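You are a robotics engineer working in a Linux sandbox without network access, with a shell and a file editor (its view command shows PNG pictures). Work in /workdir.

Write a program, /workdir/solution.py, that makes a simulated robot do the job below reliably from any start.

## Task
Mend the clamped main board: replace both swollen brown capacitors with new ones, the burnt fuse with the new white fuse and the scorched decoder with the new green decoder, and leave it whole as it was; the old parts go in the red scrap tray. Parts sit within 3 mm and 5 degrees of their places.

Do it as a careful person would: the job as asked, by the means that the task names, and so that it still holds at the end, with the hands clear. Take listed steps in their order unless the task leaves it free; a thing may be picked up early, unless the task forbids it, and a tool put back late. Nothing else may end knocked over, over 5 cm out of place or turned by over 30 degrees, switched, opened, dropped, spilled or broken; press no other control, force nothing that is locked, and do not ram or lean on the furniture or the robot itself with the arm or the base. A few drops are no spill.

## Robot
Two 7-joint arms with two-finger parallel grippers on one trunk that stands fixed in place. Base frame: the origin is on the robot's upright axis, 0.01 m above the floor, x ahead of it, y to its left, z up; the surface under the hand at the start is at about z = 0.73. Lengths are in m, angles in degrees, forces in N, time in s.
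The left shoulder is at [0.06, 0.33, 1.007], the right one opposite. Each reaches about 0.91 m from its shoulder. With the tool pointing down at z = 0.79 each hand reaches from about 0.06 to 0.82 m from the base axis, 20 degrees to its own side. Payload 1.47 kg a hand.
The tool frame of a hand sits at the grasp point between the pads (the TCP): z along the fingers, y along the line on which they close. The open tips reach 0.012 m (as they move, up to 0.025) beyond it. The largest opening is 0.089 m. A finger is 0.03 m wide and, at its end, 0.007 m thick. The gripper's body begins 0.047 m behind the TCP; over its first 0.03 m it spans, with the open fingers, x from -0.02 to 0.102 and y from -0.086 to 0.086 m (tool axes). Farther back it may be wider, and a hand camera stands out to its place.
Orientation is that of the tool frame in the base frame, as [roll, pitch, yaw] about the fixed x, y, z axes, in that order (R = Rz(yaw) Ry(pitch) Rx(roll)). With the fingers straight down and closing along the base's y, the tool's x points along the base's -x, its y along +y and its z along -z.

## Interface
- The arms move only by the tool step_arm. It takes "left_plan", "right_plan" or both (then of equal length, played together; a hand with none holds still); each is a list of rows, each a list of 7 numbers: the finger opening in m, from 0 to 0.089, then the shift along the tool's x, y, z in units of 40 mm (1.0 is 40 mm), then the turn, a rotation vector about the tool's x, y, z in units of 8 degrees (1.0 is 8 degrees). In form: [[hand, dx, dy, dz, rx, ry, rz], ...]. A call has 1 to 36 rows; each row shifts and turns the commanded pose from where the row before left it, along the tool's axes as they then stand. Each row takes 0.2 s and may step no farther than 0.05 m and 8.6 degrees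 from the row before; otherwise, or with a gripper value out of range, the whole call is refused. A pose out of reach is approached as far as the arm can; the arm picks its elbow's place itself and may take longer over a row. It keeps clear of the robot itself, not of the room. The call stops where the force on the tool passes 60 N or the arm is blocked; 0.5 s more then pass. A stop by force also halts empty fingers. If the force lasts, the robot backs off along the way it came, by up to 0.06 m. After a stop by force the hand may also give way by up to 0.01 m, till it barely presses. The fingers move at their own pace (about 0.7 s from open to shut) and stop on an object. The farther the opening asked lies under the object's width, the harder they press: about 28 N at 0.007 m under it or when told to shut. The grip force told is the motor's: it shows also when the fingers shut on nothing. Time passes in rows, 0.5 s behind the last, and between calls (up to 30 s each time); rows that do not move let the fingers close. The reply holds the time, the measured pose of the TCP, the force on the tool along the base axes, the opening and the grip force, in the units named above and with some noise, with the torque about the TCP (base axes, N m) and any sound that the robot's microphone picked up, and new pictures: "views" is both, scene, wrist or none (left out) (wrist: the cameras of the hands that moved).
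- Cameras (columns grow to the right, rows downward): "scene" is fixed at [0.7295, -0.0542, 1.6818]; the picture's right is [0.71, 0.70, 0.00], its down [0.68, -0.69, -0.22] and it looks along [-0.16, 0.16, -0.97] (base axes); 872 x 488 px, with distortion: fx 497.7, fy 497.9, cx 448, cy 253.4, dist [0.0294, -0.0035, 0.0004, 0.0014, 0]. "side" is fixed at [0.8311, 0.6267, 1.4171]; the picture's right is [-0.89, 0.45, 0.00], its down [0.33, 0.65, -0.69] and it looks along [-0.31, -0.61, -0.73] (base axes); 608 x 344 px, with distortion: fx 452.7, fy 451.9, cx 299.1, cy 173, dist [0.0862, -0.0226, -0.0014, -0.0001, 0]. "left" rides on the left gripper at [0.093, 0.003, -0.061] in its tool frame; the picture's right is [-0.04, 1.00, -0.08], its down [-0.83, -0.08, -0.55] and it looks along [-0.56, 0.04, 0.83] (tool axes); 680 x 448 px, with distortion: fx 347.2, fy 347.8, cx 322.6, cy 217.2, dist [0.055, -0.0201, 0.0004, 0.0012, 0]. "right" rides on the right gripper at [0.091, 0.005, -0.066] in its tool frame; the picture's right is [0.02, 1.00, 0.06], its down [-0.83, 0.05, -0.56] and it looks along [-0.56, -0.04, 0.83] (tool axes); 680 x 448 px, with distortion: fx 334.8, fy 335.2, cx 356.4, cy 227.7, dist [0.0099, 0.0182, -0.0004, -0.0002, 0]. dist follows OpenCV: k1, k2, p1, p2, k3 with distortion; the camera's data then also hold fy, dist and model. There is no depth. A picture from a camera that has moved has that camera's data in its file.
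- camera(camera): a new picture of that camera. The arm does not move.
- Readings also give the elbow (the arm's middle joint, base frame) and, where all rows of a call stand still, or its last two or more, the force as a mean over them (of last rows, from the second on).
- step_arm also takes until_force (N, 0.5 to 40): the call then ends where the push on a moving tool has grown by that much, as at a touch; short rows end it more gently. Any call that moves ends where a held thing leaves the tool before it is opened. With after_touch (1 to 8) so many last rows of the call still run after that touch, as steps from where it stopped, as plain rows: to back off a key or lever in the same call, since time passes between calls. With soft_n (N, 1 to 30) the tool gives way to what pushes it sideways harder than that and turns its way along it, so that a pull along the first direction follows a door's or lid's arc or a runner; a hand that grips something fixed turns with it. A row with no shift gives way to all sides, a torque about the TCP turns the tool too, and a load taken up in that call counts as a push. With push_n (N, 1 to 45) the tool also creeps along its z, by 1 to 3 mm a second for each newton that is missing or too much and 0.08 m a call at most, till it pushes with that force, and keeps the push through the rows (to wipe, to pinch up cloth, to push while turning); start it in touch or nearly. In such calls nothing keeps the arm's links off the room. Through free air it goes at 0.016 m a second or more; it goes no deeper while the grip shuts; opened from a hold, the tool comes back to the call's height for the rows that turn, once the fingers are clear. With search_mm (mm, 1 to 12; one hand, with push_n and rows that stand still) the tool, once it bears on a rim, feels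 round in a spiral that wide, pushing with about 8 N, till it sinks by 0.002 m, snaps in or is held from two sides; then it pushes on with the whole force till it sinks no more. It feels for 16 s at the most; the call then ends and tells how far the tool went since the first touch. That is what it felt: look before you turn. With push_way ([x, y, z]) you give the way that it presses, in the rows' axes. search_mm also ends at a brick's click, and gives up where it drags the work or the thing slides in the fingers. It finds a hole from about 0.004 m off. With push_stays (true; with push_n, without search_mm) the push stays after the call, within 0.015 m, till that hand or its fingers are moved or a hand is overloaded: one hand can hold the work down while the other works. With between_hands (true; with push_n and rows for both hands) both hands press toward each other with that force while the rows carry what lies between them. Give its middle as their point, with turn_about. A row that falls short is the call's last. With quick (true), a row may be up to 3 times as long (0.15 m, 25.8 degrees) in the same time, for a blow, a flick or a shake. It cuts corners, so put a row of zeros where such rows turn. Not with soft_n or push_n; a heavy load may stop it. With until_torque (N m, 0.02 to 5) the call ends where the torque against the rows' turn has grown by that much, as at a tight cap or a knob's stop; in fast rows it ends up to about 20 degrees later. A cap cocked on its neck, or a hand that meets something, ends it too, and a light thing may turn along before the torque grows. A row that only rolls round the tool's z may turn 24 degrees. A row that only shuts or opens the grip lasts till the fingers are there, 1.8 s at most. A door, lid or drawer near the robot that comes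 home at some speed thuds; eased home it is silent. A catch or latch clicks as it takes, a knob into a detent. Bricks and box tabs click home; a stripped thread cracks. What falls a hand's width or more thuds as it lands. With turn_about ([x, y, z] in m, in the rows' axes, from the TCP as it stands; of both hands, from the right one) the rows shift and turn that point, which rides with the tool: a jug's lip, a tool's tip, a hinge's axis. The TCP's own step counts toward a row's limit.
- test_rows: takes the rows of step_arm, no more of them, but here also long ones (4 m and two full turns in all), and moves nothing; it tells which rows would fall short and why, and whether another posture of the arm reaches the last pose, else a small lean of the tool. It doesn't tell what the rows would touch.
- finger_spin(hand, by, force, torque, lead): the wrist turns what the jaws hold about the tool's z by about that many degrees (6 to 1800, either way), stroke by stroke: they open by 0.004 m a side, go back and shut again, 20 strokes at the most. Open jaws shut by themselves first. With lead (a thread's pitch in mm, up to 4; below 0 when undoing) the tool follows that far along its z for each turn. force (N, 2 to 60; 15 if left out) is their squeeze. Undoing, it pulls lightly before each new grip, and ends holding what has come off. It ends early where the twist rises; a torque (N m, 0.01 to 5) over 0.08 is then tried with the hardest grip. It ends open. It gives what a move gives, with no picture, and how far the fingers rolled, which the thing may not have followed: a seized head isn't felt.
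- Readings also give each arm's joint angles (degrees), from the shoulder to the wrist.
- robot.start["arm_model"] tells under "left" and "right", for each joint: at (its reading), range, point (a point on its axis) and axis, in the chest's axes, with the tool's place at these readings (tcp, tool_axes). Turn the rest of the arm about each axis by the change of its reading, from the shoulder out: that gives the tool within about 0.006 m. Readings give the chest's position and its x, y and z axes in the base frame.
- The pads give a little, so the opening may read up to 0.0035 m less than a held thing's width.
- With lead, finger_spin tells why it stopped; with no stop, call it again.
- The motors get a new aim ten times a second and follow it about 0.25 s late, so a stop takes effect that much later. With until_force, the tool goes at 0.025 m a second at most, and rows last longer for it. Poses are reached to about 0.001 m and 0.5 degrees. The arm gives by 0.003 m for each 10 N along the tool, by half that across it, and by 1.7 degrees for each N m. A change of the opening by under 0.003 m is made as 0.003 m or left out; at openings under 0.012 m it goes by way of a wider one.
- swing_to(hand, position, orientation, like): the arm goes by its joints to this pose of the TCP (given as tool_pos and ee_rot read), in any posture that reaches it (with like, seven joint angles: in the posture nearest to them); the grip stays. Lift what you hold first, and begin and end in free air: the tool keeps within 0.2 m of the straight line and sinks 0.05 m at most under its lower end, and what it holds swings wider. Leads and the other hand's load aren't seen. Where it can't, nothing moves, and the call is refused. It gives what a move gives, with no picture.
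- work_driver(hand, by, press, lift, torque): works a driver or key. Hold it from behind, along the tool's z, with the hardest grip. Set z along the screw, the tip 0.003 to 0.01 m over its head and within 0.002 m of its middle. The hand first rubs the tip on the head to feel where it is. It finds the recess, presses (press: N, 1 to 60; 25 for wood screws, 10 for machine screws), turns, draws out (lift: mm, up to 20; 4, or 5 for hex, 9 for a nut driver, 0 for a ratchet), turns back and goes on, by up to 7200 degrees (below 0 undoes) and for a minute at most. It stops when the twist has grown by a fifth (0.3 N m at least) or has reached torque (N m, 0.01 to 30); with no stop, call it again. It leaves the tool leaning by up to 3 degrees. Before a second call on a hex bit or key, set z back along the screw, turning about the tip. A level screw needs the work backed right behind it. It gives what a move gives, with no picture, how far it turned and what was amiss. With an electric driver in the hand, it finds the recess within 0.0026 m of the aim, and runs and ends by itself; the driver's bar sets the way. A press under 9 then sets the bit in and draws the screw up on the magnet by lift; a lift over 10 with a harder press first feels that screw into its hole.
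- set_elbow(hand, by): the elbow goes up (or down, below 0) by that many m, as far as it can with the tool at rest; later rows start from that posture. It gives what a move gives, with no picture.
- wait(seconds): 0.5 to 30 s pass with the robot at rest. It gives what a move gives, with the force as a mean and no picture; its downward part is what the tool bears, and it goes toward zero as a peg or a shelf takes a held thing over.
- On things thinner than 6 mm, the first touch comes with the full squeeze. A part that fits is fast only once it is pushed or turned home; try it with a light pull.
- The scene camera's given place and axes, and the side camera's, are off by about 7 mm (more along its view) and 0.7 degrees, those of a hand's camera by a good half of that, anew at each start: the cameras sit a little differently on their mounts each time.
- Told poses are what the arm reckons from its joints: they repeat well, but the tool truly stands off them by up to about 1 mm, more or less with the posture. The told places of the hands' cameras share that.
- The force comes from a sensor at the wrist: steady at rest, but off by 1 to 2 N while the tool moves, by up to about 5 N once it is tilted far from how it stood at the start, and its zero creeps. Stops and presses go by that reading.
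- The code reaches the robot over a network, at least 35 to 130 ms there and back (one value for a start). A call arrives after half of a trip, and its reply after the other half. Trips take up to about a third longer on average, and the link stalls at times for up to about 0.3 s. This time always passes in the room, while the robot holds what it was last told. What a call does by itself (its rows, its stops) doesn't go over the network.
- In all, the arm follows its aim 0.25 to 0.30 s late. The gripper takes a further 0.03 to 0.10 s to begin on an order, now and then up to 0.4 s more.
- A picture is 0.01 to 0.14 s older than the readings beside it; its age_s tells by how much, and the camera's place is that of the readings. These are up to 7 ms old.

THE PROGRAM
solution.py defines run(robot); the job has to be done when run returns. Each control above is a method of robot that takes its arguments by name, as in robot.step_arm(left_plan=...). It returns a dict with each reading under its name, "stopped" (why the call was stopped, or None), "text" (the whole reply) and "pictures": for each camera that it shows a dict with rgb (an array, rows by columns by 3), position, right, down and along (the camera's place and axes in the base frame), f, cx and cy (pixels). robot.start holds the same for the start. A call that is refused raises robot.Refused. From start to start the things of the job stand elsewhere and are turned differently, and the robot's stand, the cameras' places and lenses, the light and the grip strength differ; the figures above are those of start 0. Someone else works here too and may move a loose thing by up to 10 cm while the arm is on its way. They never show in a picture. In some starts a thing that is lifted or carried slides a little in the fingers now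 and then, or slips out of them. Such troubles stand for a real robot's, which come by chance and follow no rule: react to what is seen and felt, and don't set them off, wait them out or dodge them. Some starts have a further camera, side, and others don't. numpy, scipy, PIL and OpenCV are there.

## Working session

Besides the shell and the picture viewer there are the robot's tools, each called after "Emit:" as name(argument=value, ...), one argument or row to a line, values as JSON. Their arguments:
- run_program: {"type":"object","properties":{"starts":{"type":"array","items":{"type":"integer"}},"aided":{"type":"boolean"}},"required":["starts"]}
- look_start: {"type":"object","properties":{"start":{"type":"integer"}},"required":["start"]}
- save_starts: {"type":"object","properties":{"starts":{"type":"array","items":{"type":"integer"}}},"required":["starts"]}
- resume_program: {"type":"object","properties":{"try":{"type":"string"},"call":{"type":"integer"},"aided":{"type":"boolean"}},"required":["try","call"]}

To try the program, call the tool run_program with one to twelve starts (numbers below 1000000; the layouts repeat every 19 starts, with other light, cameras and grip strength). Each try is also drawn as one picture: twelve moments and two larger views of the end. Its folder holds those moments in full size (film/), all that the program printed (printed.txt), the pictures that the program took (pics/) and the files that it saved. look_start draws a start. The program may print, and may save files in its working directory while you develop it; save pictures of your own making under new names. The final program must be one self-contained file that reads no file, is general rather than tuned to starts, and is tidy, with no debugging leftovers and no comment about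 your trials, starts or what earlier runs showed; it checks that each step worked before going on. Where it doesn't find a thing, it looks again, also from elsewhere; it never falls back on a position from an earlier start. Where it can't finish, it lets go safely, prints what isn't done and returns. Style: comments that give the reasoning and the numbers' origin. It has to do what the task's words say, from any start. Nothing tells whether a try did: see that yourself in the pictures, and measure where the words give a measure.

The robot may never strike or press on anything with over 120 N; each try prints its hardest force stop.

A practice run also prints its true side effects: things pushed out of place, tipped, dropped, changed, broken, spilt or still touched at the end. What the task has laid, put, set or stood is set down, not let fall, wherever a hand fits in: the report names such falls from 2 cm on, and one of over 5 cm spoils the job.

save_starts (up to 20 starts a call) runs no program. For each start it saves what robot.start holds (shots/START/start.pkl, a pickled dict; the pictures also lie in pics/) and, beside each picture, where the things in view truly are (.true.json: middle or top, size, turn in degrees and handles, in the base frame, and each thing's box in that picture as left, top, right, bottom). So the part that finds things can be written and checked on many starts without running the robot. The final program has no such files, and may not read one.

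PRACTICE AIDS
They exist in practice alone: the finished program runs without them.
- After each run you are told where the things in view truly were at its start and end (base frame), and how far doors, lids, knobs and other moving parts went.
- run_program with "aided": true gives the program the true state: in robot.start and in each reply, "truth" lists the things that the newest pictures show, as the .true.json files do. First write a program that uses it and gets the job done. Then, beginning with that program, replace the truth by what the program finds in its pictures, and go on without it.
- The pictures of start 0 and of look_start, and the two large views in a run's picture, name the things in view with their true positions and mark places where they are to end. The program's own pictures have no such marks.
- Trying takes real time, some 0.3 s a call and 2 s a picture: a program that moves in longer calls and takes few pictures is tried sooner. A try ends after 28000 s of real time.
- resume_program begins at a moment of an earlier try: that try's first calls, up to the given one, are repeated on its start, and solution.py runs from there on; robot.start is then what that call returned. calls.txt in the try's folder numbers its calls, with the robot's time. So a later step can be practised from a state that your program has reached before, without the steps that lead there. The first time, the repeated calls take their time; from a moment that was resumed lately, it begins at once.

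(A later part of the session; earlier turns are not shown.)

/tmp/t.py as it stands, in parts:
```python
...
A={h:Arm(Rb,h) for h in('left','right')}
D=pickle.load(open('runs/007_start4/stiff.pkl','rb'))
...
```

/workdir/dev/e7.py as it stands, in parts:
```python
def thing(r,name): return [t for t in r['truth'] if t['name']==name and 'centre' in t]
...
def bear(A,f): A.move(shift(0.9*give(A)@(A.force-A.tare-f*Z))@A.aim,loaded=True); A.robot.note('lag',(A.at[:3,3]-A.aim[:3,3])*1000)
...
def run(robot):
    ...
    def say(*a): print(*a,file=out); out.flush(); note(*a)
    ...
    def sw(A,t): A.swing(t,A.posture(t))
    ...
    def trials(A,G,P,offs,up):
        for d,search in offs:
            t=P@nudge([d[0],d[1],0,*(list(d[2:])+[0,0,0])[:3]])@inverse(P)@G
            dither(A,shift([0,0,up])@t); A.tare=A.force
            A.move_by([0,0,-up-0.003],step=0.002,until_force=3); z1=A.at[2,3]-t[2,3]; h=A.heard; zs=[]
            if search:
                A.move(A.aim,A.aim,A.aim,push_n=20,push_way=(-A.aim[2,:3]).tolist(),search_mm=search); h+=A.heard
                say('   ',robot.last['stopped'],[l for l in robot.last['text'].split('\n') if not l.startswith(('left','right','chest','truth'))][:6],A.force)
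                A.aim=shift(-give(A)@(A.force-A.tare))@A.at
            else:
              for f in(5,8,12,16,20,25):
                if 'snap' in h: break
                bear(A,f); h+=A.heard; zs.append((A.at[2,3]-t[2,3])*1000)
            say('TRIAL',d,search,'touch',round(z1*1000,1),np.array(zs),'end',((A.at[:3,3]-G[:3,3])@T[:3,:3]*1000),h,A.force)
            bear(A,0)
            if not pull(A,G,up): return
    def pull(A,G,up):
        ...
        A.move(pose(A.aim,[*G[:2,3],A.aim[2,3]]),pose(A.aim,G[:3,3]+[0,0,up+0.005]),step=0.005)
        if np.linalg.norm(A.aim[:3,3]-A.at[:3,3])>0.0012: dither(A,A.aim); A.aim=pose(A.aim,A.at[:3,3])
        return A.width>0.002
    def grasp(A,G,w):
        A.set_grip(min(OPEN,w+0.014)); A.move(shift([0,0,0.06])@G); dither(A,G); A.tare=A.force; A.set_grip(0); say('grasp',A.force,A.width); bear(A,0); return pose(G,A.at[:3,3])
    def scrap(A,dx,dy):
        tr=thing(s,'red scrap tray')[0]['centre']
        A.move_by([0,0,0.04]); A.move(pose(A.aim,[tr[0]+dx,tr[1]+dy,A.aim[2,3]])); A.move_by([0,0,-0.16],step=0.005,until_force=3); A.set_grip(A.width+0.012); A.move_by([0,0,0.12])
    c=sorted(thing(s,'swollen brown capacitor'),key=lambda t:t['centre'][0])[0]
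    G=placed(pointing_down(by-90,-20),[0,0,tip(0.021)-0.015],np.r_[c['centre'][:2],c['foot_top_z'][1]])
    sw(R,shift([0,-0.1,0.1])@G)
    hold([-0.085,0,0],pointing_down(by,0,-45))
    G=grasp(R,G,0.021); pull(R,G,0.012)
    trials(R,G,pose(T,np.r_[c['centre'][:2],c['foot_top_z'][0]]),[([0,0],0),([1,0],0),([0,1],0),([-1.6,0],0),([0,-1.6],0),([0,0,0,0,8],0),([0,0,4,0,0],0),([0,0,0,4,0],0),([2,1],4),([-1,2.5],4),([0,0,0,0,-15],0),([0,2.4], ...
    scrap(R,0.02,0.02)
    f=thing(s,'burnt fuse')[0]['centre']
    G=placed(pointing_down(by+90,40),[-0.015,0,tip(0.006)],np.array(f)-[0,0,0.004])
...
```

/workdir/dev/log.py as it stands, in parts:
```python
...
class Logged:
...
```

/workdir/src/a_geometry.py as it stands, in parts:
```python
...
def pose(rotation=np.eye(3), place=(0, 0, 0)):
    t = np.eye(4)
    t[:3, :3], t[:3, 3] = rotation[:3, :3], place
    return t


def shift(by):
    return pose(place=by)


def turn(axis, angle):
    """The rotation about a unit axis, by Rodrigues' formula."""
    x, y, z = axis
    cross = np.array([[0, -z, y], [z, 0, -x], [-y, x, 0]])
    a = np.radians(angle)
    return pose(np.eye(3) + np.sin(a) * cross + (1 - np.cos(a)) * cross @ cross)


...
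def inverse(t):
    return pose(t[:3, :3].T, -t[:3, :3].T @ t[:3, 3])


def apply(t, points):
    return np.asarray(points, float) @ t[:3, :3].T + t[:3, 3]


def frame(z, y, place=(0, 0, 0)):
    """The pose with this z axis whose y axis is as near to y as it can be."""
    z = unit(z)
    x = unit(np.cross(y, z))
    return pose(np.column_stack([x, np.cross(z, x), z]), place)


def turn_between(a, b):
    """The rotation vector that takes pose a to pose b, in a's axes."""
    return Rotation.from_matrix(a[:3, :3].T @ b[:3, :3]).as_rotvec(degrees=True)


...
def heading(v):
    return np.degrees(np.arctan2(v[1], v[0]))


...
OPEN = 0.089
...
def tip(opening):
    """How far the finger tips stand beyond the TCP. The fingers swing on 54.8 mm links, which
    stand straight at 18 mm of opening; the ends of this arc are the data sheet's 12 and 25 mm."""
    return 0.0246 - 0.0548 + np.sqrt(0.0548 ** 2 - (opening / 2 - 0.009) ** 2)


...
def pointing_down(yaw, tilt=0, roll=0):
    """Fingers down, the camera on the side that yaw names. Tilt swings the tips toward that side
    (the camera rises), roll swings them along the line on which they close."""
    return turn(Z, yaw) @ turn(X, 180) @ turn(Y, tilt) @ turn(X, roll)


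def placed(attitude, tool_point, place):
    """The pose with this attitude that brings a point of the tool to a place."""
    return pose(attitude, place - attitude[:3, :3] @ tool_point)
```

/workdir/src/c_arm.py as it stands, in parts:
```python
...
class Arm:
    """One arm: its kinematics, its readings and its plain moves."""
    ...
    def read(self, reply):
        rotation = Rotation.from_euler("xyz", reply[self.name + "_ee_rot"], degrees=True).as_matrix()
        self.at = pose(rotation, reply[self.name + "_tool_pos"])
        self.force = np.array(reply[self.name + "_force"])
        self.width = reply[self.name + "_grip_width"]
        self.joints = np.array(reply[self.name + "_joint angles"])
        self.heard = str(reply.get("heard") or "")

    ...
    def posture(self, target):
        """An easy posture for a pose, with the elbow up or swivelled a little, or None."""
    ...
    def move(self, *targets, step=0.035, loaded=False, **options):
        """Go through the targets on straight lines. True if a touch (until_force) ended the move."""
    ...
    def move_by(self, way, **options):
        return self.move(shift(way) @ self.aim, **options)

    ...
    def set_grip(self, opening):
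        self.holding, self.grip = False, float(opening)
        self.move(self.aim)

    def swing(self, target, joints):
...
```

```bash
cd /workdir && cut -c1-330 runs/009_start4/out.txt; sed -n 22,48p runs/009_start4/log.txt | cut -c1-150
```

```text
grasp [-0.4 -0.5  0.2] 0.0212
  pulled -13.2 pop 0.0212 [ 4.8  3.7 15.9] [0.8 0.3 0.3]
TRIAL [0, 0] 0 touch 6.2 [5.8 5.1 4.5 3.4 2.5 0. ] end [ 0.5 -1.5  0. ] snap [ 3.7  3.1 17.4]
  pulled -12.7 pop 0.0212 [ 6.9  3.8 19.8] [ 0.4 -0.3  1. ]
TRIAL [1, 0] 0 touch 6.2 [6.1 6.1 6.  6.  6.  6. ] end [ 1.8 -1.4  6. ]  [ 0.5  1.  23.1]
  pulled -0.1  0.0212 [ 3.   2.1 11. ] [ 0.  -0.3  0. ]
TRIAL [0, 1] 0 touch 5.5 [5.5 5.2 4.5 3.5 0.5] end [0.1 0.4 0.5] snap [ 2.4  2.4 13. ]
  pulled -12.7 pop 0.0212 [3.4 1.1 9.7] [ 0.  -0.1  0.2]
TRIAL [-1.6, 0] 0 touch 6.0 [6.1 6.1 6.1 6.1 6.  5.9] end [-0.1 -2.2  5.9]  [ 1.   0.7 21.8]
  pulled -0.3  0.0212 [ 1.3  3.  10.2] [-0.1 -0.5 -0.3]
TRIAL [0, -1.6] 0 touch 6.0 [ 5.8  5.7 -0.4 -0.5 -0.4 -0.5] end [ 2.6 -6.1 -0.5]  [ 0.2  0.9 21.8]
  pulled 0  0.0212 [-1.8  1.6  6.1] [ 0.2 -0.5  0. ]
TRIAL [0, 0, 0, 0, 8] 0 touch 5.8 [5.8 5.8 5.8 5.9 5.9 5.8] end [ 0.6 -1.2  5.8]  [ 0.   0.1 22.7]
  pulled -0.1  0.0212 [ 3.3  3.1 11.8] [-0.2  0.   0.2]
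TRIAL [0, 0, 4, 0, 0] 0 touch 6.0 [5.9 5.8 5.8 5.8 5.8 5.7] end [ 0.6 -4.8  5.6]  [ 0.3  0.7 22.2]
  pulled -0.2  0.0212 [-1.3  2.4  9.9] [-0.1 -0.2 -0.2]
TRIAL [0, 0, 0, 4, 0] 0 touch 6.1 [6.2 6.2 6.2 6.2 6.4 6.3] end [ 3.7 -1.3  6. ]  [ 0.3  0.9 22.7]
  pulled -0.3  0.0212 [ 2.1 -1.1  9. ] [-0.1 -0.2 -0.3]
    stopped in row 3 (right hand): it sank and bears again, or is held from two sides; the commanded pose is now the measured one ['time: 171.1', 'the right tool went since the first touch: [-0.0003, 0.0031, -0.0062]', 'heard: snap', 'stopped in row 3 (right hand): it sank and bears again, or is held from two sides; the commande
TRIAL [2, 1] 4 touch 5.9 [] end [-1.5  1.1 -0.3] snap [ 0.3  0.3 -0.4]
  pulled -13.1 pop 0.0212 [ 8.1  6.4 18.8] [1.1 0.1 2.6]
    stopped in row 3 (right hand): it sank and bears again, or is held from two sides; the commanded pose is now the measured one ['time: 193.7', 'the right tool went since the first touch: [0.001, 0.0016, -0.003]', 'stopped in row 3 (right hand): it sank and bears again, or is held from two sides; the commanded pose is now the 
TRIAL [-1, 2.5] 4 touch 5.0 [] end [-3.2  4.4  1.4]  [ 0.  -0.7  0.1]
  pulled -13.0  0.0212 [ 7.8  3.1 12.1] [-0.1  0.1 -2.6]
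TRIAL [0, 0, 0, 0, -15] 0 touch 5.3 [ 5.2  5.4 -0.6 -0.6 -0.9 -0.9] end [ 3.8 -5.2 -0.9]  [ 2.   1.5 20.6]
  pulled -1.1  0.0212 [-1.9 -0.6  2.8] [-1.6 -1.8 -1.3]
TRIAL [0, 2.4] 0 touch 6.7 [6.6 6.5 6.5 6.3 6.3 6.3] end [0.9 0.6 6.3]  [ 2.3  1.8 21. ]
  pulled 0  0.0208 [ 4.   2.7 11. ] [ 0.  -0.1  0. ]
grasp [2.6 0.3 0.3] 0.0057
  pulled -9.1 pop 0.0057 [ 0.4 -1.1  4.5] [-0.3 -0.1  0.2]
TRIAL [0, 0] 0 touch -0.3 [-0.3 -0.3 -0.3 -0.3 -0.3 -0.3] end [ 0.1 -0.4 -0.3]  [ 0.8  1.1 22.6]
  pulled -0.3  0.0057 [1.5 1.8 4.4] [-0.9 -0.3  0.7]
TRIAL [0.8, 0] 0 touch 1.5 [ 0.   0.   0.  -0.3] end [ 0.  -0.2 -0.3] snap [ 0.   1.2 14.8]
  pulled -13.1 pop 0.0057 [ 3.1 -1.3  8.2] [-0.3  0.2  0.1]
TRIAL [0, 1.5] 0 touch 3.3 [ 0.4  0.  -0.3 -0.3 -0.3 -0.3] end [-0.1 -0.  -0.3] snap [ 0.4  0.6 24.6]
  pulled -10.8 pop 0.0057 [ 2.  -0.5  5.9] [-0.2 -0.1  0. ]
TRIAL [-1.6, 0] 0 touch 1.8 [ 0.4 -0.1 -0.1 -0.1 -0.1 -0.3] end [-0.4  0.3 -0.3]  [ 2.2  1.3 23.3]
  pulled -12.0 pop 0.0057 [ 3.2 -0.1  6.7] [-0.2  0.1  0.1]
TRIAL [0, 0, 0, 0, 6] 0 touch 6.2 [6.  6.  5.6 5.4 5.2 5.1] end [ 0.9 -1.7  5.1]  [-0.1  0.1 23.1]
  pulled -0.2  0.0057 [ 3.4  3.5 11.1] [-0.4 -0.3  0.4]
TRIAL [0, 0, 0, 5, 0] 0 touch 5.0 [4.5 2.1 1.3 1.3 1.  0.9] end [1.8 0.9 0.4]  [ 1.9  1.5 23.3]
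  pulled 0  0.0057 [ 4.  -0.1  6.1] [-0.8 -0.1  0.8]
    stopped in row 3 (right hand): it sank and bears again, or is held from two sides; the commanded pose is now the measured one ['time: 367.1', 'the right tool went since the first touch: [-0.0004, 0.0021, -0.0048]', 'heard: snap', 'stopped in row 3 (right hand): it sank and bears again, or is held from two sides; the commande
TRIAL [2, 1] 4 touch 4.5 [] end [-0.6  1.6 -0.3] snap [-0.3  0.4  1.3]
  pulled -11.2 pop 0.0057 [ 3.6 -0.1  5. ] [-0.3  0.   0.3]
grasp [1.8 3.7 0. ] 0.0592
  pulled -2.1 pop 0.0592 [3.  1.8 8.1] [ 0.1 -0.1  2.2]
TRIAL [0, 0] 0 touch 1.6 [1.3 1.2 1.2 1.2 1.1 1. ] end [ 0.4 -1.   1. ]  [ 0.1  0.1 22.7]
  pulled -0.6  0.0588 [3.6 2.2 9.5] [-0.3  0.2 -0.3]
TRIAL [1, 0] 0 touch 1.4 [1.2 1.2 1.1 1.  0.9 0.8] end [ 0.5 -1.1  0.8]  [ 0.9  1.4 22.1]
  pulled -0.5  0.0588 [3.5 1.4 9.2] [-0.4  0.1 -0.2]
TRIAL [0, 1] 0 touch 3.9 [1.5 1.1 1.  1.  1.3 1.2] end [ 0.6 -0.8  1.2]  [ 0.3  0.5 22.3]
  pulled 0  0.0588 [2.2 1.6 6.3] [-0.5  0.1  0.1]
TRIAL [-1.6, 0] 0 touch 1.4 [1.1 1.1 1.  1.2 1.1 1. ] end [ 0.1 -0.7  1. ]  [-0.3 -0.1 24.3]
  pulled 0  0.0588 [3.  1.4 5.8] [-1.6 -0.5  4. ]
TRIAL [0, 0, 0, 0, 3] 0 touch 5.2 [4.8 4.7 4.6 4.5 4.5 4.4] end [-0.5 -0.7  4.4]  [ 0.9  2.  22. ]
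  pulled -0.2  0.0588 [4.2 2.8 9.4] [-0.4 -0.2 -0.5]
    stopped in row 3 (right hand): it sank and bears again, or is held from two sides; the commanded pose is now the measured one ['time: 513.6', 'the right tool went since the first touch: [-0.0018, -0.0009, 0.0]', 'stopped in row 3 (right hand): it sank and bears again, or is held from two sides; the commanded pose is now the 
TRIAL [2, 1] 4 touch 3.1 [] end [ 1.4 -1.5  1.2]  [-0.7  0.3  1.5]
  pulled -0.7  0.0588 [0.3 0.2 6. ] [-0.3  0.1 -0.6]
grasp [ 1.4  0.5 -0.3] 0.0084
  pulled -2.7 pop 0.008 [2.9 2.6 9.2] [-0.8  0.4  0.6]
TRIAL [0, 0] 0 touch 4.1 [4.1 3.9 3.8 0.4] end [0.2 0.2 0.4] snap [ 6.7  4.3 10.6]
  pulled -3.7 pop 0.008 [3.8 1.2 7.1] [-0.3  0.2 -0.4]
TRIAL [1, 0] 0 touch 5.1 [5.5 4.1 3.9 3.5 0.1] end [-0.1  1.   0.1] snap [ 5.5  3.1 10.7]
  pulled -3.8 pop 0.008 [4.  0.9 7.5] [-0.3  0.2 -0.3]
TRIAL [0, 1] 0 touch 3.9 [4.1 3.7 3.6 0. ] end [-0.1  1.3  0. ] snap [4.  2.1 7.7]
  pulled -2.0 pop 0.008 [4.6 1.4 7.4] [-0.4  0.3 -0.2]
TRIAL [-1.6, 0] 0 touch 6.1 [ 3.  -0.1  0.2  0.2  0.1  0. ] end [ 0.9 -6.   0. ]  [ 1.8  2.5 22.2]
  pulled 0  0.0076 [-2.   1.4  3.9] [-0.8  0.  -0.3]
TRIAL [0, -1.6] 0 touch 6.3 [ 4.1  0.1 -0.1 -0.1 -0.1 -0.4] end [ 1.6 -6.2 -0.4]  [ 1.4  0.9 22.2]
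  pulled -0.1  0.0076 [-2.5 -0.5  5.2] [-0.5  0.1 -0.5]
TRIAL [0, 0, 0, 0, 4] 0 touch 6.4 [6.1 6.1 6.2 6.2 6.2 6.2] end [ 0.5 -2.1  6.2]  [ 1.3  1.  21.5]
  pulled 0  0.0076 [ 3.5  1.6 10.1] [-0.5  0.1 -0.2]
TRIAL [0, 0, 4, 0, 0] 0 touch 6.2 [6.3 6.3 6.3 6.2 5.9 5.9] end [ 1.  -4.3  5.8]  [ 0.9  1.3 22.3]
  pulled 0  0.0076 [ 1.   1.3 10.9] [-0.5  0.4 -0.2]
TRIAL [0, 0, 0, 4, 0] 0 touch 7.0 [7. 7. 7. 7. 7. 7.] end [ 3.1 -1.2  6.9]  [-0.6  0.1 23.2]
  pulled -0.3  0.0076 [ 3.4 -1.1 10.9] [-0.5  0.2 -0.4]
    stopped in row 3 (right hand): it sank and bears again, or is held from two sides; the commanded pose is now the measured one ['time: 677.4', 'the right tool went since the first touch: [0.0001, 0.0003, -0.0035]', 'heard: snap', 'stopped in row 3 (right hand): it sank and bears again, or is held from two sides; the commanded
TRIAL [2, 1] 4 touch 6.1 [] end [-0.1  2.2  0.1] snap [-0.7  0.1 -0.3]
  pulled -0.8 pop 0.0076 [4.6 0.9 8.4] [-0.4  0.  -0.3]
# lag [-0.9 -1.5 -2.9]
16 27.2 step_ R 1  [0.5929, 0.0358, 0.8209] F [-1.5, -2.3, -9.5] w 0.0212 q [28, 36, 2, 93, 23, 41, 105]  
# lag [-0.7 -1.3 -3.9]
17 28.0 step_ R 1  [0.5928, 0.0358, 0.8209] F [-0.4, -0.6, -13.0] w 0.0212 q [28, 36, 2, 93, 24, 41, 105]  
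# lag [-0.5 -0.5 -4.5]
18 28.9 step_ R 1  [0.5927, 0.0359, 0.8218] F [0.0, -0.2, -13.1] w 0.0212 q [28, 36, 2, 93, 24, 41, 105]  
# lag [-0.9 -0.6 -4.6]
19 29.7 step_ R 1  [0.5975, 0.0393, 0.8367] F [0.8, 0.3, 0.3] w 0.0212 q [28, 36, 2, 92, 23, 42, 105]  {'heard': 'pop'}
# lag [2.6 1.8 7.3]
#   pulled -13.2 pop 0.0212 [ 4.8  3.7 15.9] [0.8 0.3 0.3]
20 31.1 step_ R 3  [0.5926, 0.0356, 0.8385] F [0.0, -0.2, -0.5] w 0.0212 q [28, 35, 2, 93, 23, 42, 105]  
21 34.1 step_ R 12  [0.5927, 0.0356, 0.8336] F [-0.2, -0.1, -0.2] w 0.0212 q [28, 35, 2, 93, 23, 42, 105]  
22 35.7 step_ R 8 {'until_force': 3} [0.5924, 0.0356, 0.827] F [0.3, 0.8, -1.4] w 0.0212 q [28, 36, 2, 94, 24, 41, 105] stopped in row 5 (right hand):
23 36.5 step_ R 1  [0.5922, 0.0354, 0.8266] F [-0.1, 0.9, 2.8] w 0.0212 q [28, 35, 2, 94, 24, 41, 104]  
# lag [1.3 0.5 3.2]
24 37.4 step_ R 1  [0.592, 0.0356, 0.8259] F [1.8, 2.5, 4.1] w 0.0212 q [28, 35, 2, 94, 24, 40, 104]  
# lag [2.5 1.1 5.4]
25 38.2 step_ R 1  [0.592, 0.0353, 0.8253] F [1.4, 1.6, 7.6] w 0.0212 q [28, 35, 2, 95, 24, 39, 104]  
# lag [3.6 0.7 8.5]
26 39.0 step_ R 1  [0.5918, 0.0352, 0.8242] F [0.0, 0.0, 12.0] w 0.0212 q [28, 35, 2, 95, 24, 39, 104]  
# lag [ 4.8  1.2 11.8]
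27 39.9 step_ R 1  [0.5914, 0.035, 0.8233] F [2.6, 1.9, 14.8] w 0.0212 q [28, 35, 2, 96, 25, 38, 103]  
# lag [ 6.6  2.5 15.7]
28 40.7 step_ R 1  [0.5912, 0.0352, 0.8208] F [3.7, 3.1, 17.4] w 0.0212 q [28, 35, 3, 96, 25, 37, 103]  {'heard': 'snap'}
# lag [ 7.6  3.5 18.3]
# TRIAL [0, 0] 0 touch 6.2 [5.8 5.1 4.5 3.4 2.5 0. ] end [ 0.5 -1.5  0. ] snap [ 3.7  3.1 17.4]
29 41.5 step_ R 1  [0.5925, 0.0358, 0.8207] F [-3.3, -2.4, 6.5] w 0.0212 q [28, 36, 2, 94, 24, 40, 104]  
```

```bash
cd /workdir && grep -n "swing" runs/009_start4/log.txt | cut -c1-100; grep -v "^# lag" runs/009_start4/log.txt | awk '/^# grasp/{n++} n==3' | head -24 | cut -c1-130
```

```text
1:1 5.8 swing R 0  [0.5931, -0.0641, 0.9201] F [0.0, -0.2, -0.1] w 0.0888 q [21, 21, 0, 100, 23, 52,
3:3 10.5 swing L 0  [0.6207, 0.151, 0.9163] F [-0.5, -0.5, 0.1] w 0.0 q [3, 25, -1, 99, 51, 65, -26]
327:178 243.8 swing R 0  [0.5796, -0.1075, 0.9278] F [-0.4, -0.3, 0.0] w 0.0328 q [9, 15, 1, 111, 49
526:287 388.6 swing R 0  [0.6334, -0.1246, 0.8954] F [-0.2, 0.1, 0.3] w 0.0181 q [20, 30, 0, 87, 0, 
680:373 535.9 swing R 0  [0.6331, -0.1234, 0.896] F [-0.3, 0.0, -0.2] w 0.0703 q [21, 30, -1, 87, 1,
# grasp [1.8 3.7 0. ] 0.0592
292 396.8 step_ R 1  [0.6335, -0.0711, 0.8163] F [-3.5, -0.6, 1.2] w 0.0592 q [23, 40, 0, 85, 0, 54, 26]  
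293 397.6 step_ R 1  [0.6335, -0.0711, 0.8163] F [-0.1, 0.5, -1.9] w 0.0592 q [23, 40, 0, 85, 0, 54, 26]  
294 398.4 step_ R 1  [0.6365, -0.0693, 0.8244] F [0.1, -0.1, 2.2] w 0.0592 q [24, 39, 0, 84, 0, 55, 26]  {'heard': 'pop'}
#   pulled -2.1 pop 0.0592 [3.  1.8 8.1] [ 0.1 -0.1  2.2]
295 401.1 step_ R 10  [0.6335, -0.0708, 0.8617] F [0.0, 0.3, 0.0] w 0.0592 q [24, 36, 0, 82, 0, 60, 26]  
296 404.1 step_ R 12  [0.6337, -0.0705, 0.8559] F [-0.2, 0.0, -0.1] w 0.0592 q [24, 37, 0, 83, 0, 59, 26]  
297 409.1 step_ R 22 {'until_force': 3} [0.6338, -0.071, 0.8179] F [-0.3, -0.1, 0.0] w 0.0592 q [24, 40, 0, 84, 0, 55, 26] stopped
298 409.9 step_ R 1  [0.6329, -0.0712, 0.8176] F [1.4, 0.3, 3.6] w 0.0592 q [24, 39, 0, 85, 0, 54, 26]  
299 410.7 step_ R 1  [0.633, -0.0712, 0.8175] F [-0.5, -0.3, 6.9] w 0.0592 q [24, 39, 0, 85, 0, 54, 26]  
300 411.5 step_ R 1  [0.6328, -0.0713, 0.8175] F [1.1, 0.4, 9.9] w 0.0592 q [24, 39, 0, 86, 0, 53, 26]  
301 412.4 step_ R 1  [0.6327, -0.0714, 0.8175] F [1.7, 0.8, 13.1] w 0.0592 q [24, 39, 0, 86, 0, 53, 26]  
302 413.2 step_ R 1  [0.6325, -0.0715, 0.8174] F [1.3, 1.0, 17.3] w 0.0592 q [24, 39, 0, 86, 0, 53, 26]  
303 414.0 step_ R 1  [0.6325, -0.0715, 0.8173] F [0.1, 0.1, 22.7] w 0.0592 q [24, 39, 0, 87, 0, 52, 26]  
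# TRIAL [0, 0] 0 touch 1.6 [1.3 1.2 1.2 1.2 1.1 1. ] end [ 0.4 -1.   1. ]  [ 0.1  0.1 22.7]
304 414.9 step_ R 1  [0.6338, -0.0708, 0.8174] F [-2.5, -1.3, 7.3] w 0.0592 q [24, 39, 0, 85, 0, 54, 26]  
305 415.7 step_ R 1  [0.6341, -0.0708, 0.8178] F [-1.9, -0.2, -0.2] w 0.0588 q [24, 40, 0, 84, 0, 55, 26]  
306 416.5 step_ R 1  [0.6343, -0.0707, 0.8196] F [-4.0, -0.9, -0.7] w 0.0588 q [24, 40, 0, 83, 0, 56, 26]  
307 417.3 step_ R 1  [0.6371, -0.0689, 0.8258] F [-0.3, 0.2, -0.3] w 0.0588 q [24, 40, 0, 83, 0, 56, 26]  
#   pulled -0.6  0.0588 [3.6 2.2 9.5] [-0.3  0.2 -0.3]
308 419.8 step_ R 9  [0.6332, -0.071, 0.8613] F [-0.1, 0.1, -0.2] w 0.0588 q [24, 36, 0, 83, 0, 60, 26]  
309 422.8 step_ R 12  [0.6336, -0.0719, 0.8562] F [-0.3, 0.2, -0.2] w 0.0588 q [24, 37, 0, 83, 0, 59, 26]  
310 427.6 step_ R 22 {'until_force': 3} [0.6335, -0.0711, 0.8177] F [-0.1, 0.5, 0.3] w 0.0588 q [24, 39, 0, 85, 0, 55, 26] stopped
311 428.5 step_ R 1  [0.6333, -0.0713, 0.8175] F [0.4, 0.9, 3.9] w 0.0588 q [23, 39, 0, 85, 0, 54, 26]  
```

View /workdir/runs/009_start4/film.png

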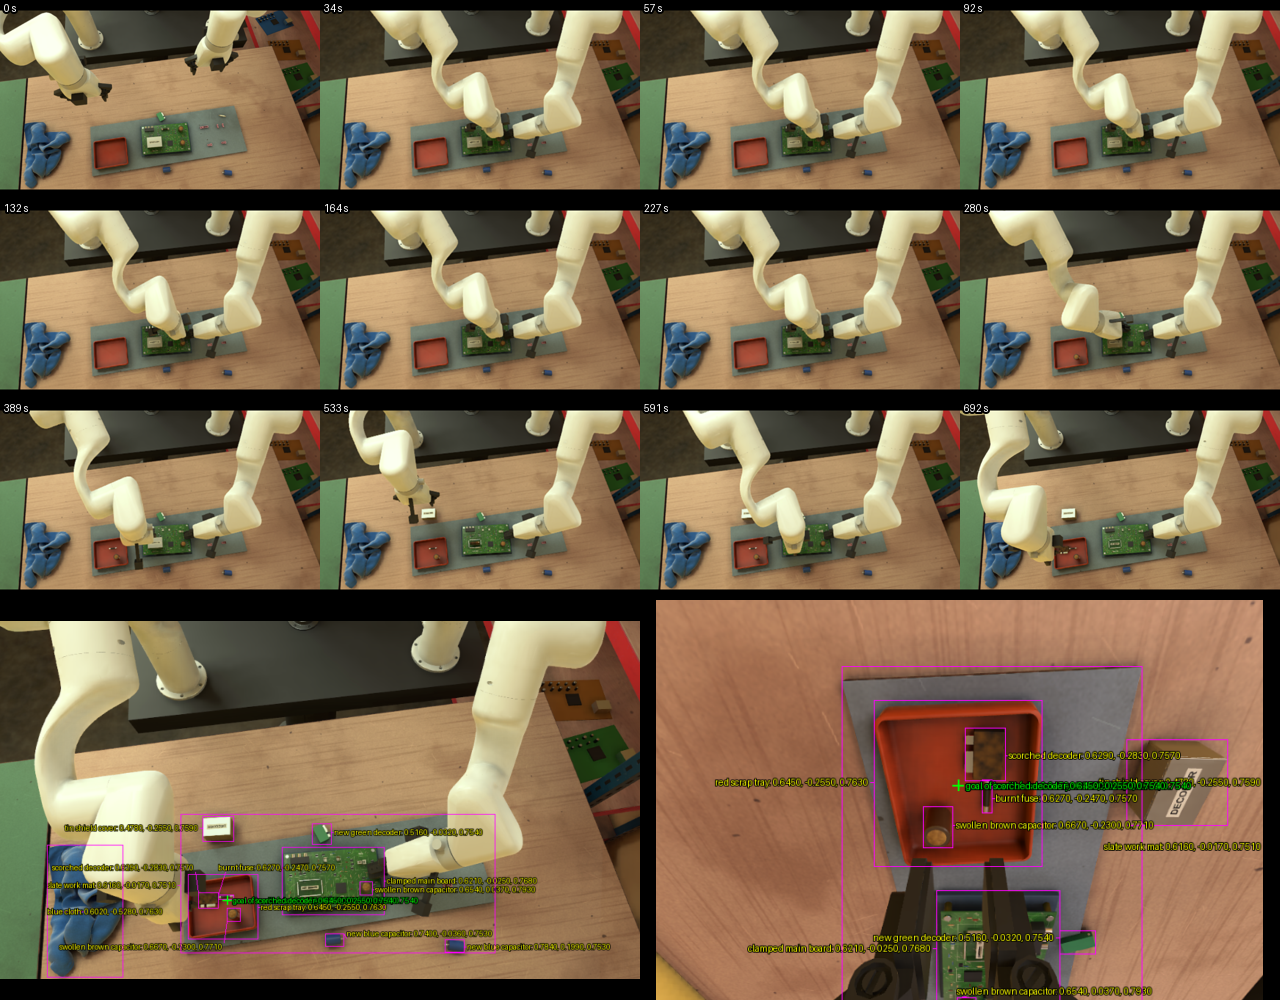

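```bash
cd /workdir && python3 - <<'EOF'
s=open('dev/e7.py').read()
head=s[:s.index("    c=sorted(thing(s,'swollen")]
head=head.replace("for f in(5,8,12,16,20,25):","for f in(5,10,16,22,28,34,40):").replace(",h,A.force)\n",",h,A.force,robot.last['right_moment'],turn_between(G,A.at))\n")
open('dev/e8.py','w').write(head+'''
    def pic(name,cams):
        st=robot.wait(seconds=0.5); st={k:v for k,v in st.items() if k!='truth'}
        for c in cams:
            r=robot.camera(camera=c); r['state']=st; pickle.dump(r,open(name+'_'+c+'.pkl','wb'))
    c=thing(s,'tin shield cover')[0]
    G=placed(pointing_down(by,0),[0,0,tip(0.057)-0.02],np.r_[c['centre'][:2],c['foot_top_z'][1]])
    sw(R,shift([0,-0.05,0.08])@G)
    G=grasp(R,G,0.057); pull(R,G,0.04)
    trials(R,G,pose(T,np.r_[c['centre'][:2],c['foot_top_z'][0]]),[([0,0],0),([1,0],0),([0,-1],0)],0.04)
    R.move_by([0,0,0.0]); pic('coverheld',['right'])
    R.move(shift([0,0,-0.003])@G,step=0.003,until_force=3); R.set_grip(0.075); R.move_by([0,0,0.04]); R.set_grip(0); R.tare=R.force; R.move_by([0,0,-0.04],step=0.003,until_force=3)
    for f in(5,10,15,20,28,36): bear(R,f); say('press',R.force,R.at[2,3],R.heard)
    R.move_by([0,-0.1,0.15])
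    c=max(thing(s,'new blue capacitor'),key=lambda t:t['centre'][1]); say(c)
    d=thing(s,'new green decoder')[0]; say(d)
    H=pose(pointing_down(90,-45),[0.43,0.0,T[2,3]+0.1])
    K=H@shift([-0.018,0,0.015])@frame(X,Y)@shift([0,0,-tip(0.02)])
    L.set_grip(0.021); R.set_grip(0.035); sw(L,H)
    for roll in(0,90,180,270):
        t=K@turn(Z,roll); q=R.posture(t); say('roll',roll,q)
        if q is None: continue
        R.swing(t@shift([0,0,-0.06]),q)
        try: R.move(t,step=0.01)
        except Failed as e: say(e)
        say((R.at[:3,3]-t[:3,3])*1000,R.force,robot.last['stopped'])
        R.move(t@shift([0,0,-0.06]))
    t=placed(pointing_down(-90,-45),[0,0,0],np.array([0.45,-0.3,1.0])); sw(R,t)
''')
EOF
cat src/a_geometry.py src/c_arm.py dev/log.py dev/e8.py > solution.py; cat dev/mont.py; ls runs/004_start0 runs/003_start0
```

```text
import cv2,numpy as np,sys,pickle
def mont(ims,cols,out,scale=1):
    ims=[cv2.resize(i,None,fx=scale,fy=scale,interpolation=cv2.INTER_CUBIC if scale>1 else cv2.INTER_AREA) for i in ims]
    h=max(i.shape[0] for i in ims); w=max(i.shape[1] for i in ims)
    rows=(len(ims)+cols-1)//cols
    M=np.zeros((rows*h,cols*w,3),np.uint8)
    for k,i in enumerate(ims): M[k//cols*h:k//cols*h+i.shape[0],k%cols*w:k%cols*w+i.shape[1]]=i
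    cv2.imwrite(out,M)
def load(f):
    if f.endswith('.pkl'):
        r=pickle.load(open(f,'rb')); im=list(r['pictures'].values())[0]['rgb'][:,:,::-1].copy()
    else: im=cv2.imread(f)
    cv2.putText(im,f.split('/')[-1],(3,12),0,0.45,(0,255,255),1)
    return im
if __name__=='__main__':
    mont([load(f) for f in sys.argv[3:]],int(sys.argv[1]),'/workdir/pics/m.png',float(sys.argv[2]))
runs/003_start0:
calL0.pkl
calL1.pkl
calL2.pkl
calL3.pkl
calL4.pkl
calL5.pkl
calL6.pkl
calR0.pkl
calR1.pkl
calR2.pkl
calR3.pkl
calR4.pkl
calR5.pkl
calR6.pkl
calls.txt
film
film.png
fuse0.pkl
fuse1.pkl
fuse2.pkl
g0.pkl
g1.pkl
g2.pkl
g3.pkl
hold0.pkl
hold1.pkl
hold2.pkl
hold3.pkl
pics
printed.txt
solution.py

runs/004_start0:
all.pkl
calL0.pkl
calL1.pkl
calL2.pkl
calL3.pkl
calL4.pkl
calL5.pkl
calR0.pkl
calR1.pkl
calR2.pkl
calR3.pkl
calR4.pkl
calR5.pkl
calls.txt
cap0_a.pkl
cap0_b.pkl
cap1_a.pkl
cap1_b.pkl
clip0.pkl
clip1.pkl
cover_a.pkl
cover_b.pkl
dec_a.pkl
dec_b.pkl
film
film.png
fuse0.pkl
fuse1.pkl
fuse2.pkl
fuse_a.pkl
fuse_b.pkl
g0.pkl
g1.pkl
g2.pkl
olddec0.pkl
olddec1.pkl
pics
printed.txt
slot0.pkl
slot1.pkl
sock0.pkl
sock1.pkl
solution.py
```

Emit:
run_program(
  starts=[4],
  aided=true,
)

```text
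start 4: the program ran to its end; ended at 145 s after 89 calls; force stops 0; side effects: none; picture: runs/010_start4/film.png
truly, at the start (base frame, m): clamped main board middle [0.617, -0.026, 0.768], turned -92.0 degrees; new blue capacitor middle [0.74, -0.036, 0.753], turned 89.0 degrees; new blue capacitor middle [0.784, 0.199, 0.753], turned 166.0 degrees; new white fuse middle [0.547, 0.236, 0.753], turned -108.0 degrees; new green decoder middle [0.516, -0.032, 0.754], turned 20.0 degrees; tin shield cover middle [0.633, -0.074, 0.792], turned -92.0 degrees; swollen brown capacitor middle [0.593, 0.039, 0.793], turned -92.0 degrees; swollen brown capacitor middle [0.649, 0.036, 0.793], turned -92.0 degrees; burnt fuse middle [0.58, -0.023, 0.784], turned -92.0 degrees; red scrap tray top [0.645, -0.255, 0.754], turned -89.0 degrees; red scrap tray middle [0.645, -0.255, 0.763], turned -89.0 degrees; slate work mat middle [0.616, -0.017, 0.751], turned -89.0 degrees; blue cloth middle [0.602, -0.528, 0.763], its own corners [[0.733, -0.574, 0.743], [0.687, -0.5, 0.743], [0.537, -0.467, 0.743], [0.473, -0.611, 0.764]], 28% lying open
truly, at the end (base frame, m): clamped main board middle [0.617, -0.025, 0.768], turned -93.0 degrees; new blue capacitor middle [0.74, -0.036, 0.753], turned 89.0 degrees; new blue capacitor middle [0.784, 0.199, 0.753], turned 166.0 degrees; new white fuse middle [0.547, 0.236, 0.753], turned -108.0 degrees; new green decoder middle [0.516, -0.032, 0.754], turned 20.0 degrees; tin shield cover middle [0.632, -0.073, 0.793], turned -92.0 degrees; swollen brown capacitor middle [0.592, 0.04, 0.793], turned -93.0 degrees; swollen brown capacitor middle [0.649, 0.038, 0.793], turned -93.0 degrees; burnt fuse middle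 [0.58, -0.022, 0.784], turned -93.0 degrees; red scrap tray top [0.645, -0.255, 0.754], turned -89.0 degrees; slate work mat middle [0.616, -0.017, 0.751], turned -89.0 degrees; red scrap tray middle [0.645, -0.255, 0.763], turned -89.0 degrees; blue cloth middle [0.602, -0.528, 0.763], its own corners [[0.733, -0.574, 0.743], [0.687, -0.5, 0.743], [0.537, -0.467, 0.743], [0.473, -0.611, 0.764]], 28% lying open
```

```bash
cd /workdir && cut -c1-400 runs/010_start4/out.txt
```

```text
grasp [0.9 2.3 2. ] 0.0584
  pulled -12.1 pop 0.0584 [0.4 0.7 5.8] [ 0.   0.  -0.2]
TRIAL [0, 0] 0 touch 1.3 [ 1.3  1.3  1.2  1.1  0.9  0.9 -0.2] end [ 0.1  0.3 -0.2] snap [ 3.7  1.9 35.3] [-0.29, 0.38, -0.04] [ 0.5  1.6 -0. ]
  pulled -14.6  0.0584 [2.4 0.9 3.7] [ -0.7   0.1 -14.7]
TRIAL [1, 0] 0 touch 0.4 [ 0.3 -0.2 -0.2 -0.3 -0.3 -0.5 -0.6] end [ 2.  -0.9 -0.6]  [-0.2  0.5 19.6] [-0.6, 0.12, 0.16] [ 0.9  0.6 -0. ]
  pulled -0.1  0.0584 [6.8 0.8 6. ] [  0.2  -0.1 -16.7]
TRIAL [0, -1] 0 touch 0.9 [ 0.2 -0.3 -0.4 -0.4 -0.4 -0.4 -0.4] end [ 0.8 -1.5 -0.4]  [ 5.2  2.6 20. ] [-0.48, 0.36, -0.1] [0.7 0.3 0.6]
  pulled -0.2  0.0584 [7.9 2.2 6.4] [ -0.1  -0.2 -16.7]
press [ 0.1 -0.2  0.1] 0.8405 
press [-0.3 -0.3  2. ] 0.8354 
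press [ 2.3  0.9 10.5] 0.8348 
press [ 1.8  0.3 16.4] 0.8347 
press [ 2.9  0.7 23.9] 0.8341 
press [ 1.4  0.4 32. ] 0.834 
{'name': 'new blue capacitor', 'centre': [0.784, 0.199, 0.753], 'size': [0.021, 0.021, 0.035], 'yaw': 166.0, 'tilt': 90, 'foot_top_z': [0.741, 0.765]}
{'name': 'new green decoder', 'centre': [0.516, -0.032, 0.754], 'size': [0.039, 0.008, 0.029], 'yaw': 20.0, 'tilt': 90, 'foot_top_z': [0.75, 0.758]}
roll 0 [  24.9   -0.5    0.   139.1   69.2   43.3 -119.1]
[-0.2  0.2  0. ] [-0.2 -0.3  0.1] None
roll 90 [ 24.9  -0.5   0.  139.1  69.2  43.4 -29.1]
[-0.2  0.4 -0.3] [-0.2 -0.3  0.2] None
roll 180 [ 24.9  -0.5   0.  139.1  69.2  43.4  60.9]
[ 0.   0.  -0.1] [-0.6 -0.2  0.3] None
roll 270 [  10.8   23.2    0.   118.3 -115.9  -50.5  -37.6]
[-0.6  0.3 -0.7] [-0.3 -0.4  0.2] None
```

```bash
cd /workdir/runs/004_start0 && python3 ../../dev/mont.py 3 0.9 cap0_a.pkl cap1_b.pkl dec_b.pkl fuse_b.pkl sock0.pkl slot0.pkl cover_b.pkl clip0.pkl calL0.pkl
```

```text
(no output)
```

View /workdir/pics/m.png

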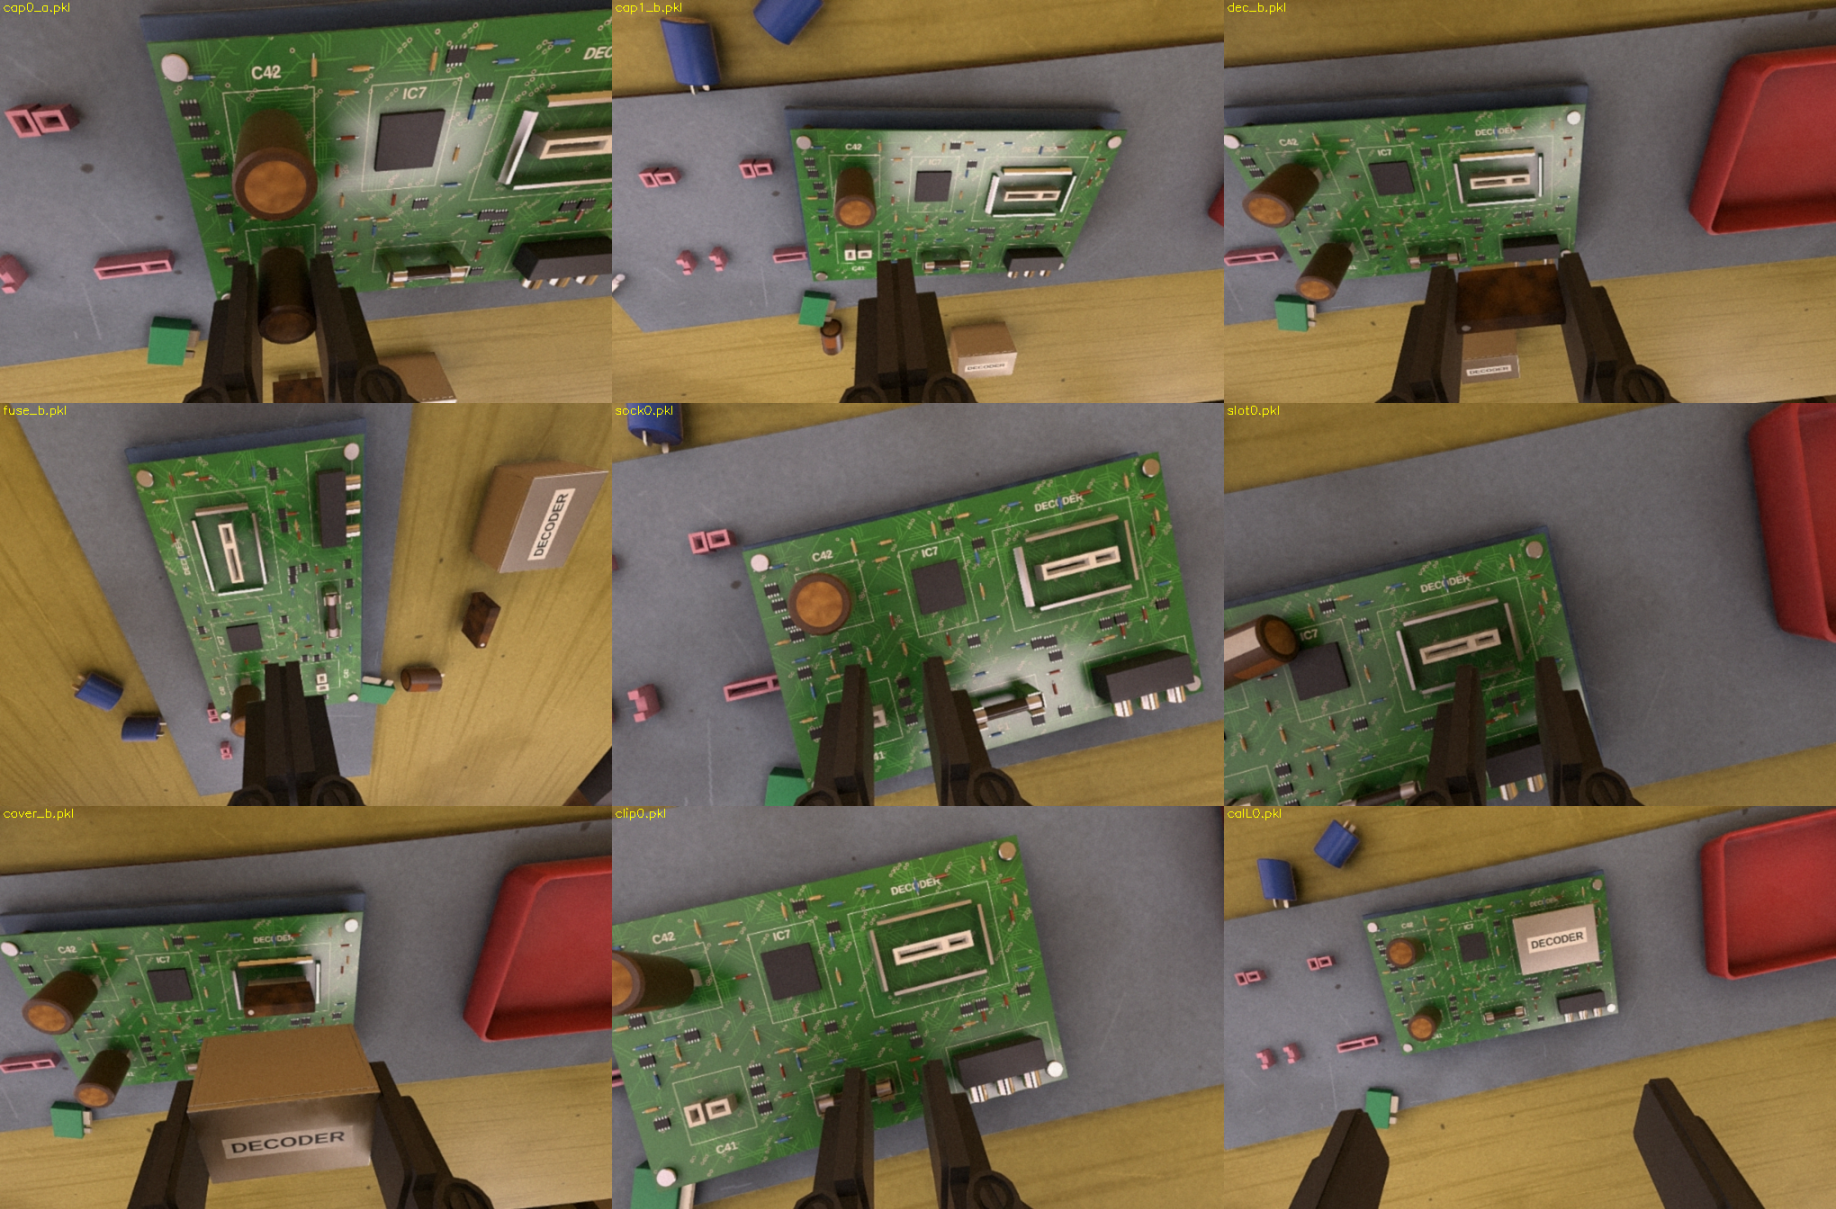

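```bash
cd /workdir && df -h . | tail -1 && cat start0/pics/000_left.json && cat > dev/e9.py <<'EOF'
def thing(r,name): return [t for t in r['truth'] if t['name']==name and 'centre' in t]
def run(robot):
    s=robot.start; robot=Logged(robot); note=robot.note
    L=Arm(robot,'left'); R=Arm(robot,'right'); D=[]
    for A in(L,R):
        p=s['pictures'][A.name]; A.eye=inverse(A.at)@frame(p['along'],p['down'],p['position'])
    def sw(A,t): A.swing(t,A.posture(t))
    def pic(tag,c):
        r=robot.camera(camera=c); p=dict(r['pictures'][c]); p['rgb']=cv2.imencode('.png',p['rgb'])[1]
        D.append(dict(tag=tag,cam=c,pic=p,hands={A.name:(A.at,A.width) for A in(L,R)},truth=r.get('truth'))); return r
    def park(A): sw(A,pose(pointing_down(0),[0.33,A.side*0.42,0.98]))
    def eye(A,p,d,yaw,tilt):
        return placed(pointing_down(heading(p-A.shoulder)+yaw,tilt),apply(A.eye,[0,-0.15*d,d]),p)
    park(L); park(R); r=pic('scene','scene'); s=r if 'truth' in r else s
    B=np.array(thing(s,'clamped main board')[0]['centre'])
    try:
      for A in(L,R):
        for i,(yaw,tilt,w) in enumerate(((-55,34,0.02),(0,15,0.05),(55,34,OPEN))):
            for f in(1,.8,.6,.4,0):
                t=eye(A,B,0.25,yaw*f,34+(tilt-34)*f)
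                if A.posture(t) is not None: break
            A.set_grip(w); sw(A,t); pic('survey%d'%i,A.name)
        for name in('new blue capacitor','new green decoder','new white fuse','red scrap tray'):
            for j,c in enumerate(thing(s,name)):
                p=np.array(c['centre'])
                if p[1]*A.side<0: continue
                for tilt in(34,45,55):
                    t=eye(A,p,0.21,0,tilt)
                    if A.posture(t) is not None: break
                sw(A,t); pic(name.split()[-1]+str(j)+'a',A.name)
                if 'tray' not in name: A.move(A.aim@shift([0,0.07,0])); pic(name.split()[-1]+str(j)+'b',A.name)
        t=eye(A,np.array([0.63,0.25*A.side,B[2]]),0.36,0,34); sw(A,t); pic('over',A.name)
        park(A)
    finally: pickle.dump(D,open('data.pkl','wb'))
EOF
cat src/a_geometry.py src/c_arm.py dev/log.py dev/e9.py > solution.py
```

```text
/dev/vda        252G  1.8G   80G   3% /
{"position": [0.3728, 0.3245, 1.0413], "right": [0.0429, 0.9958, 0.0812], "down": [0.8317, -0.0806, 0.5493], "along": [0.5535, 0.0441, -0.8317], "f": 347.2, "cx": 322.6, "cy": 217.2, "fy": 347.8, "dist": [0.055, -0.0201, 0.0004, 0.0012, 0], "model": "radial", "age_s": 0.05}
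```

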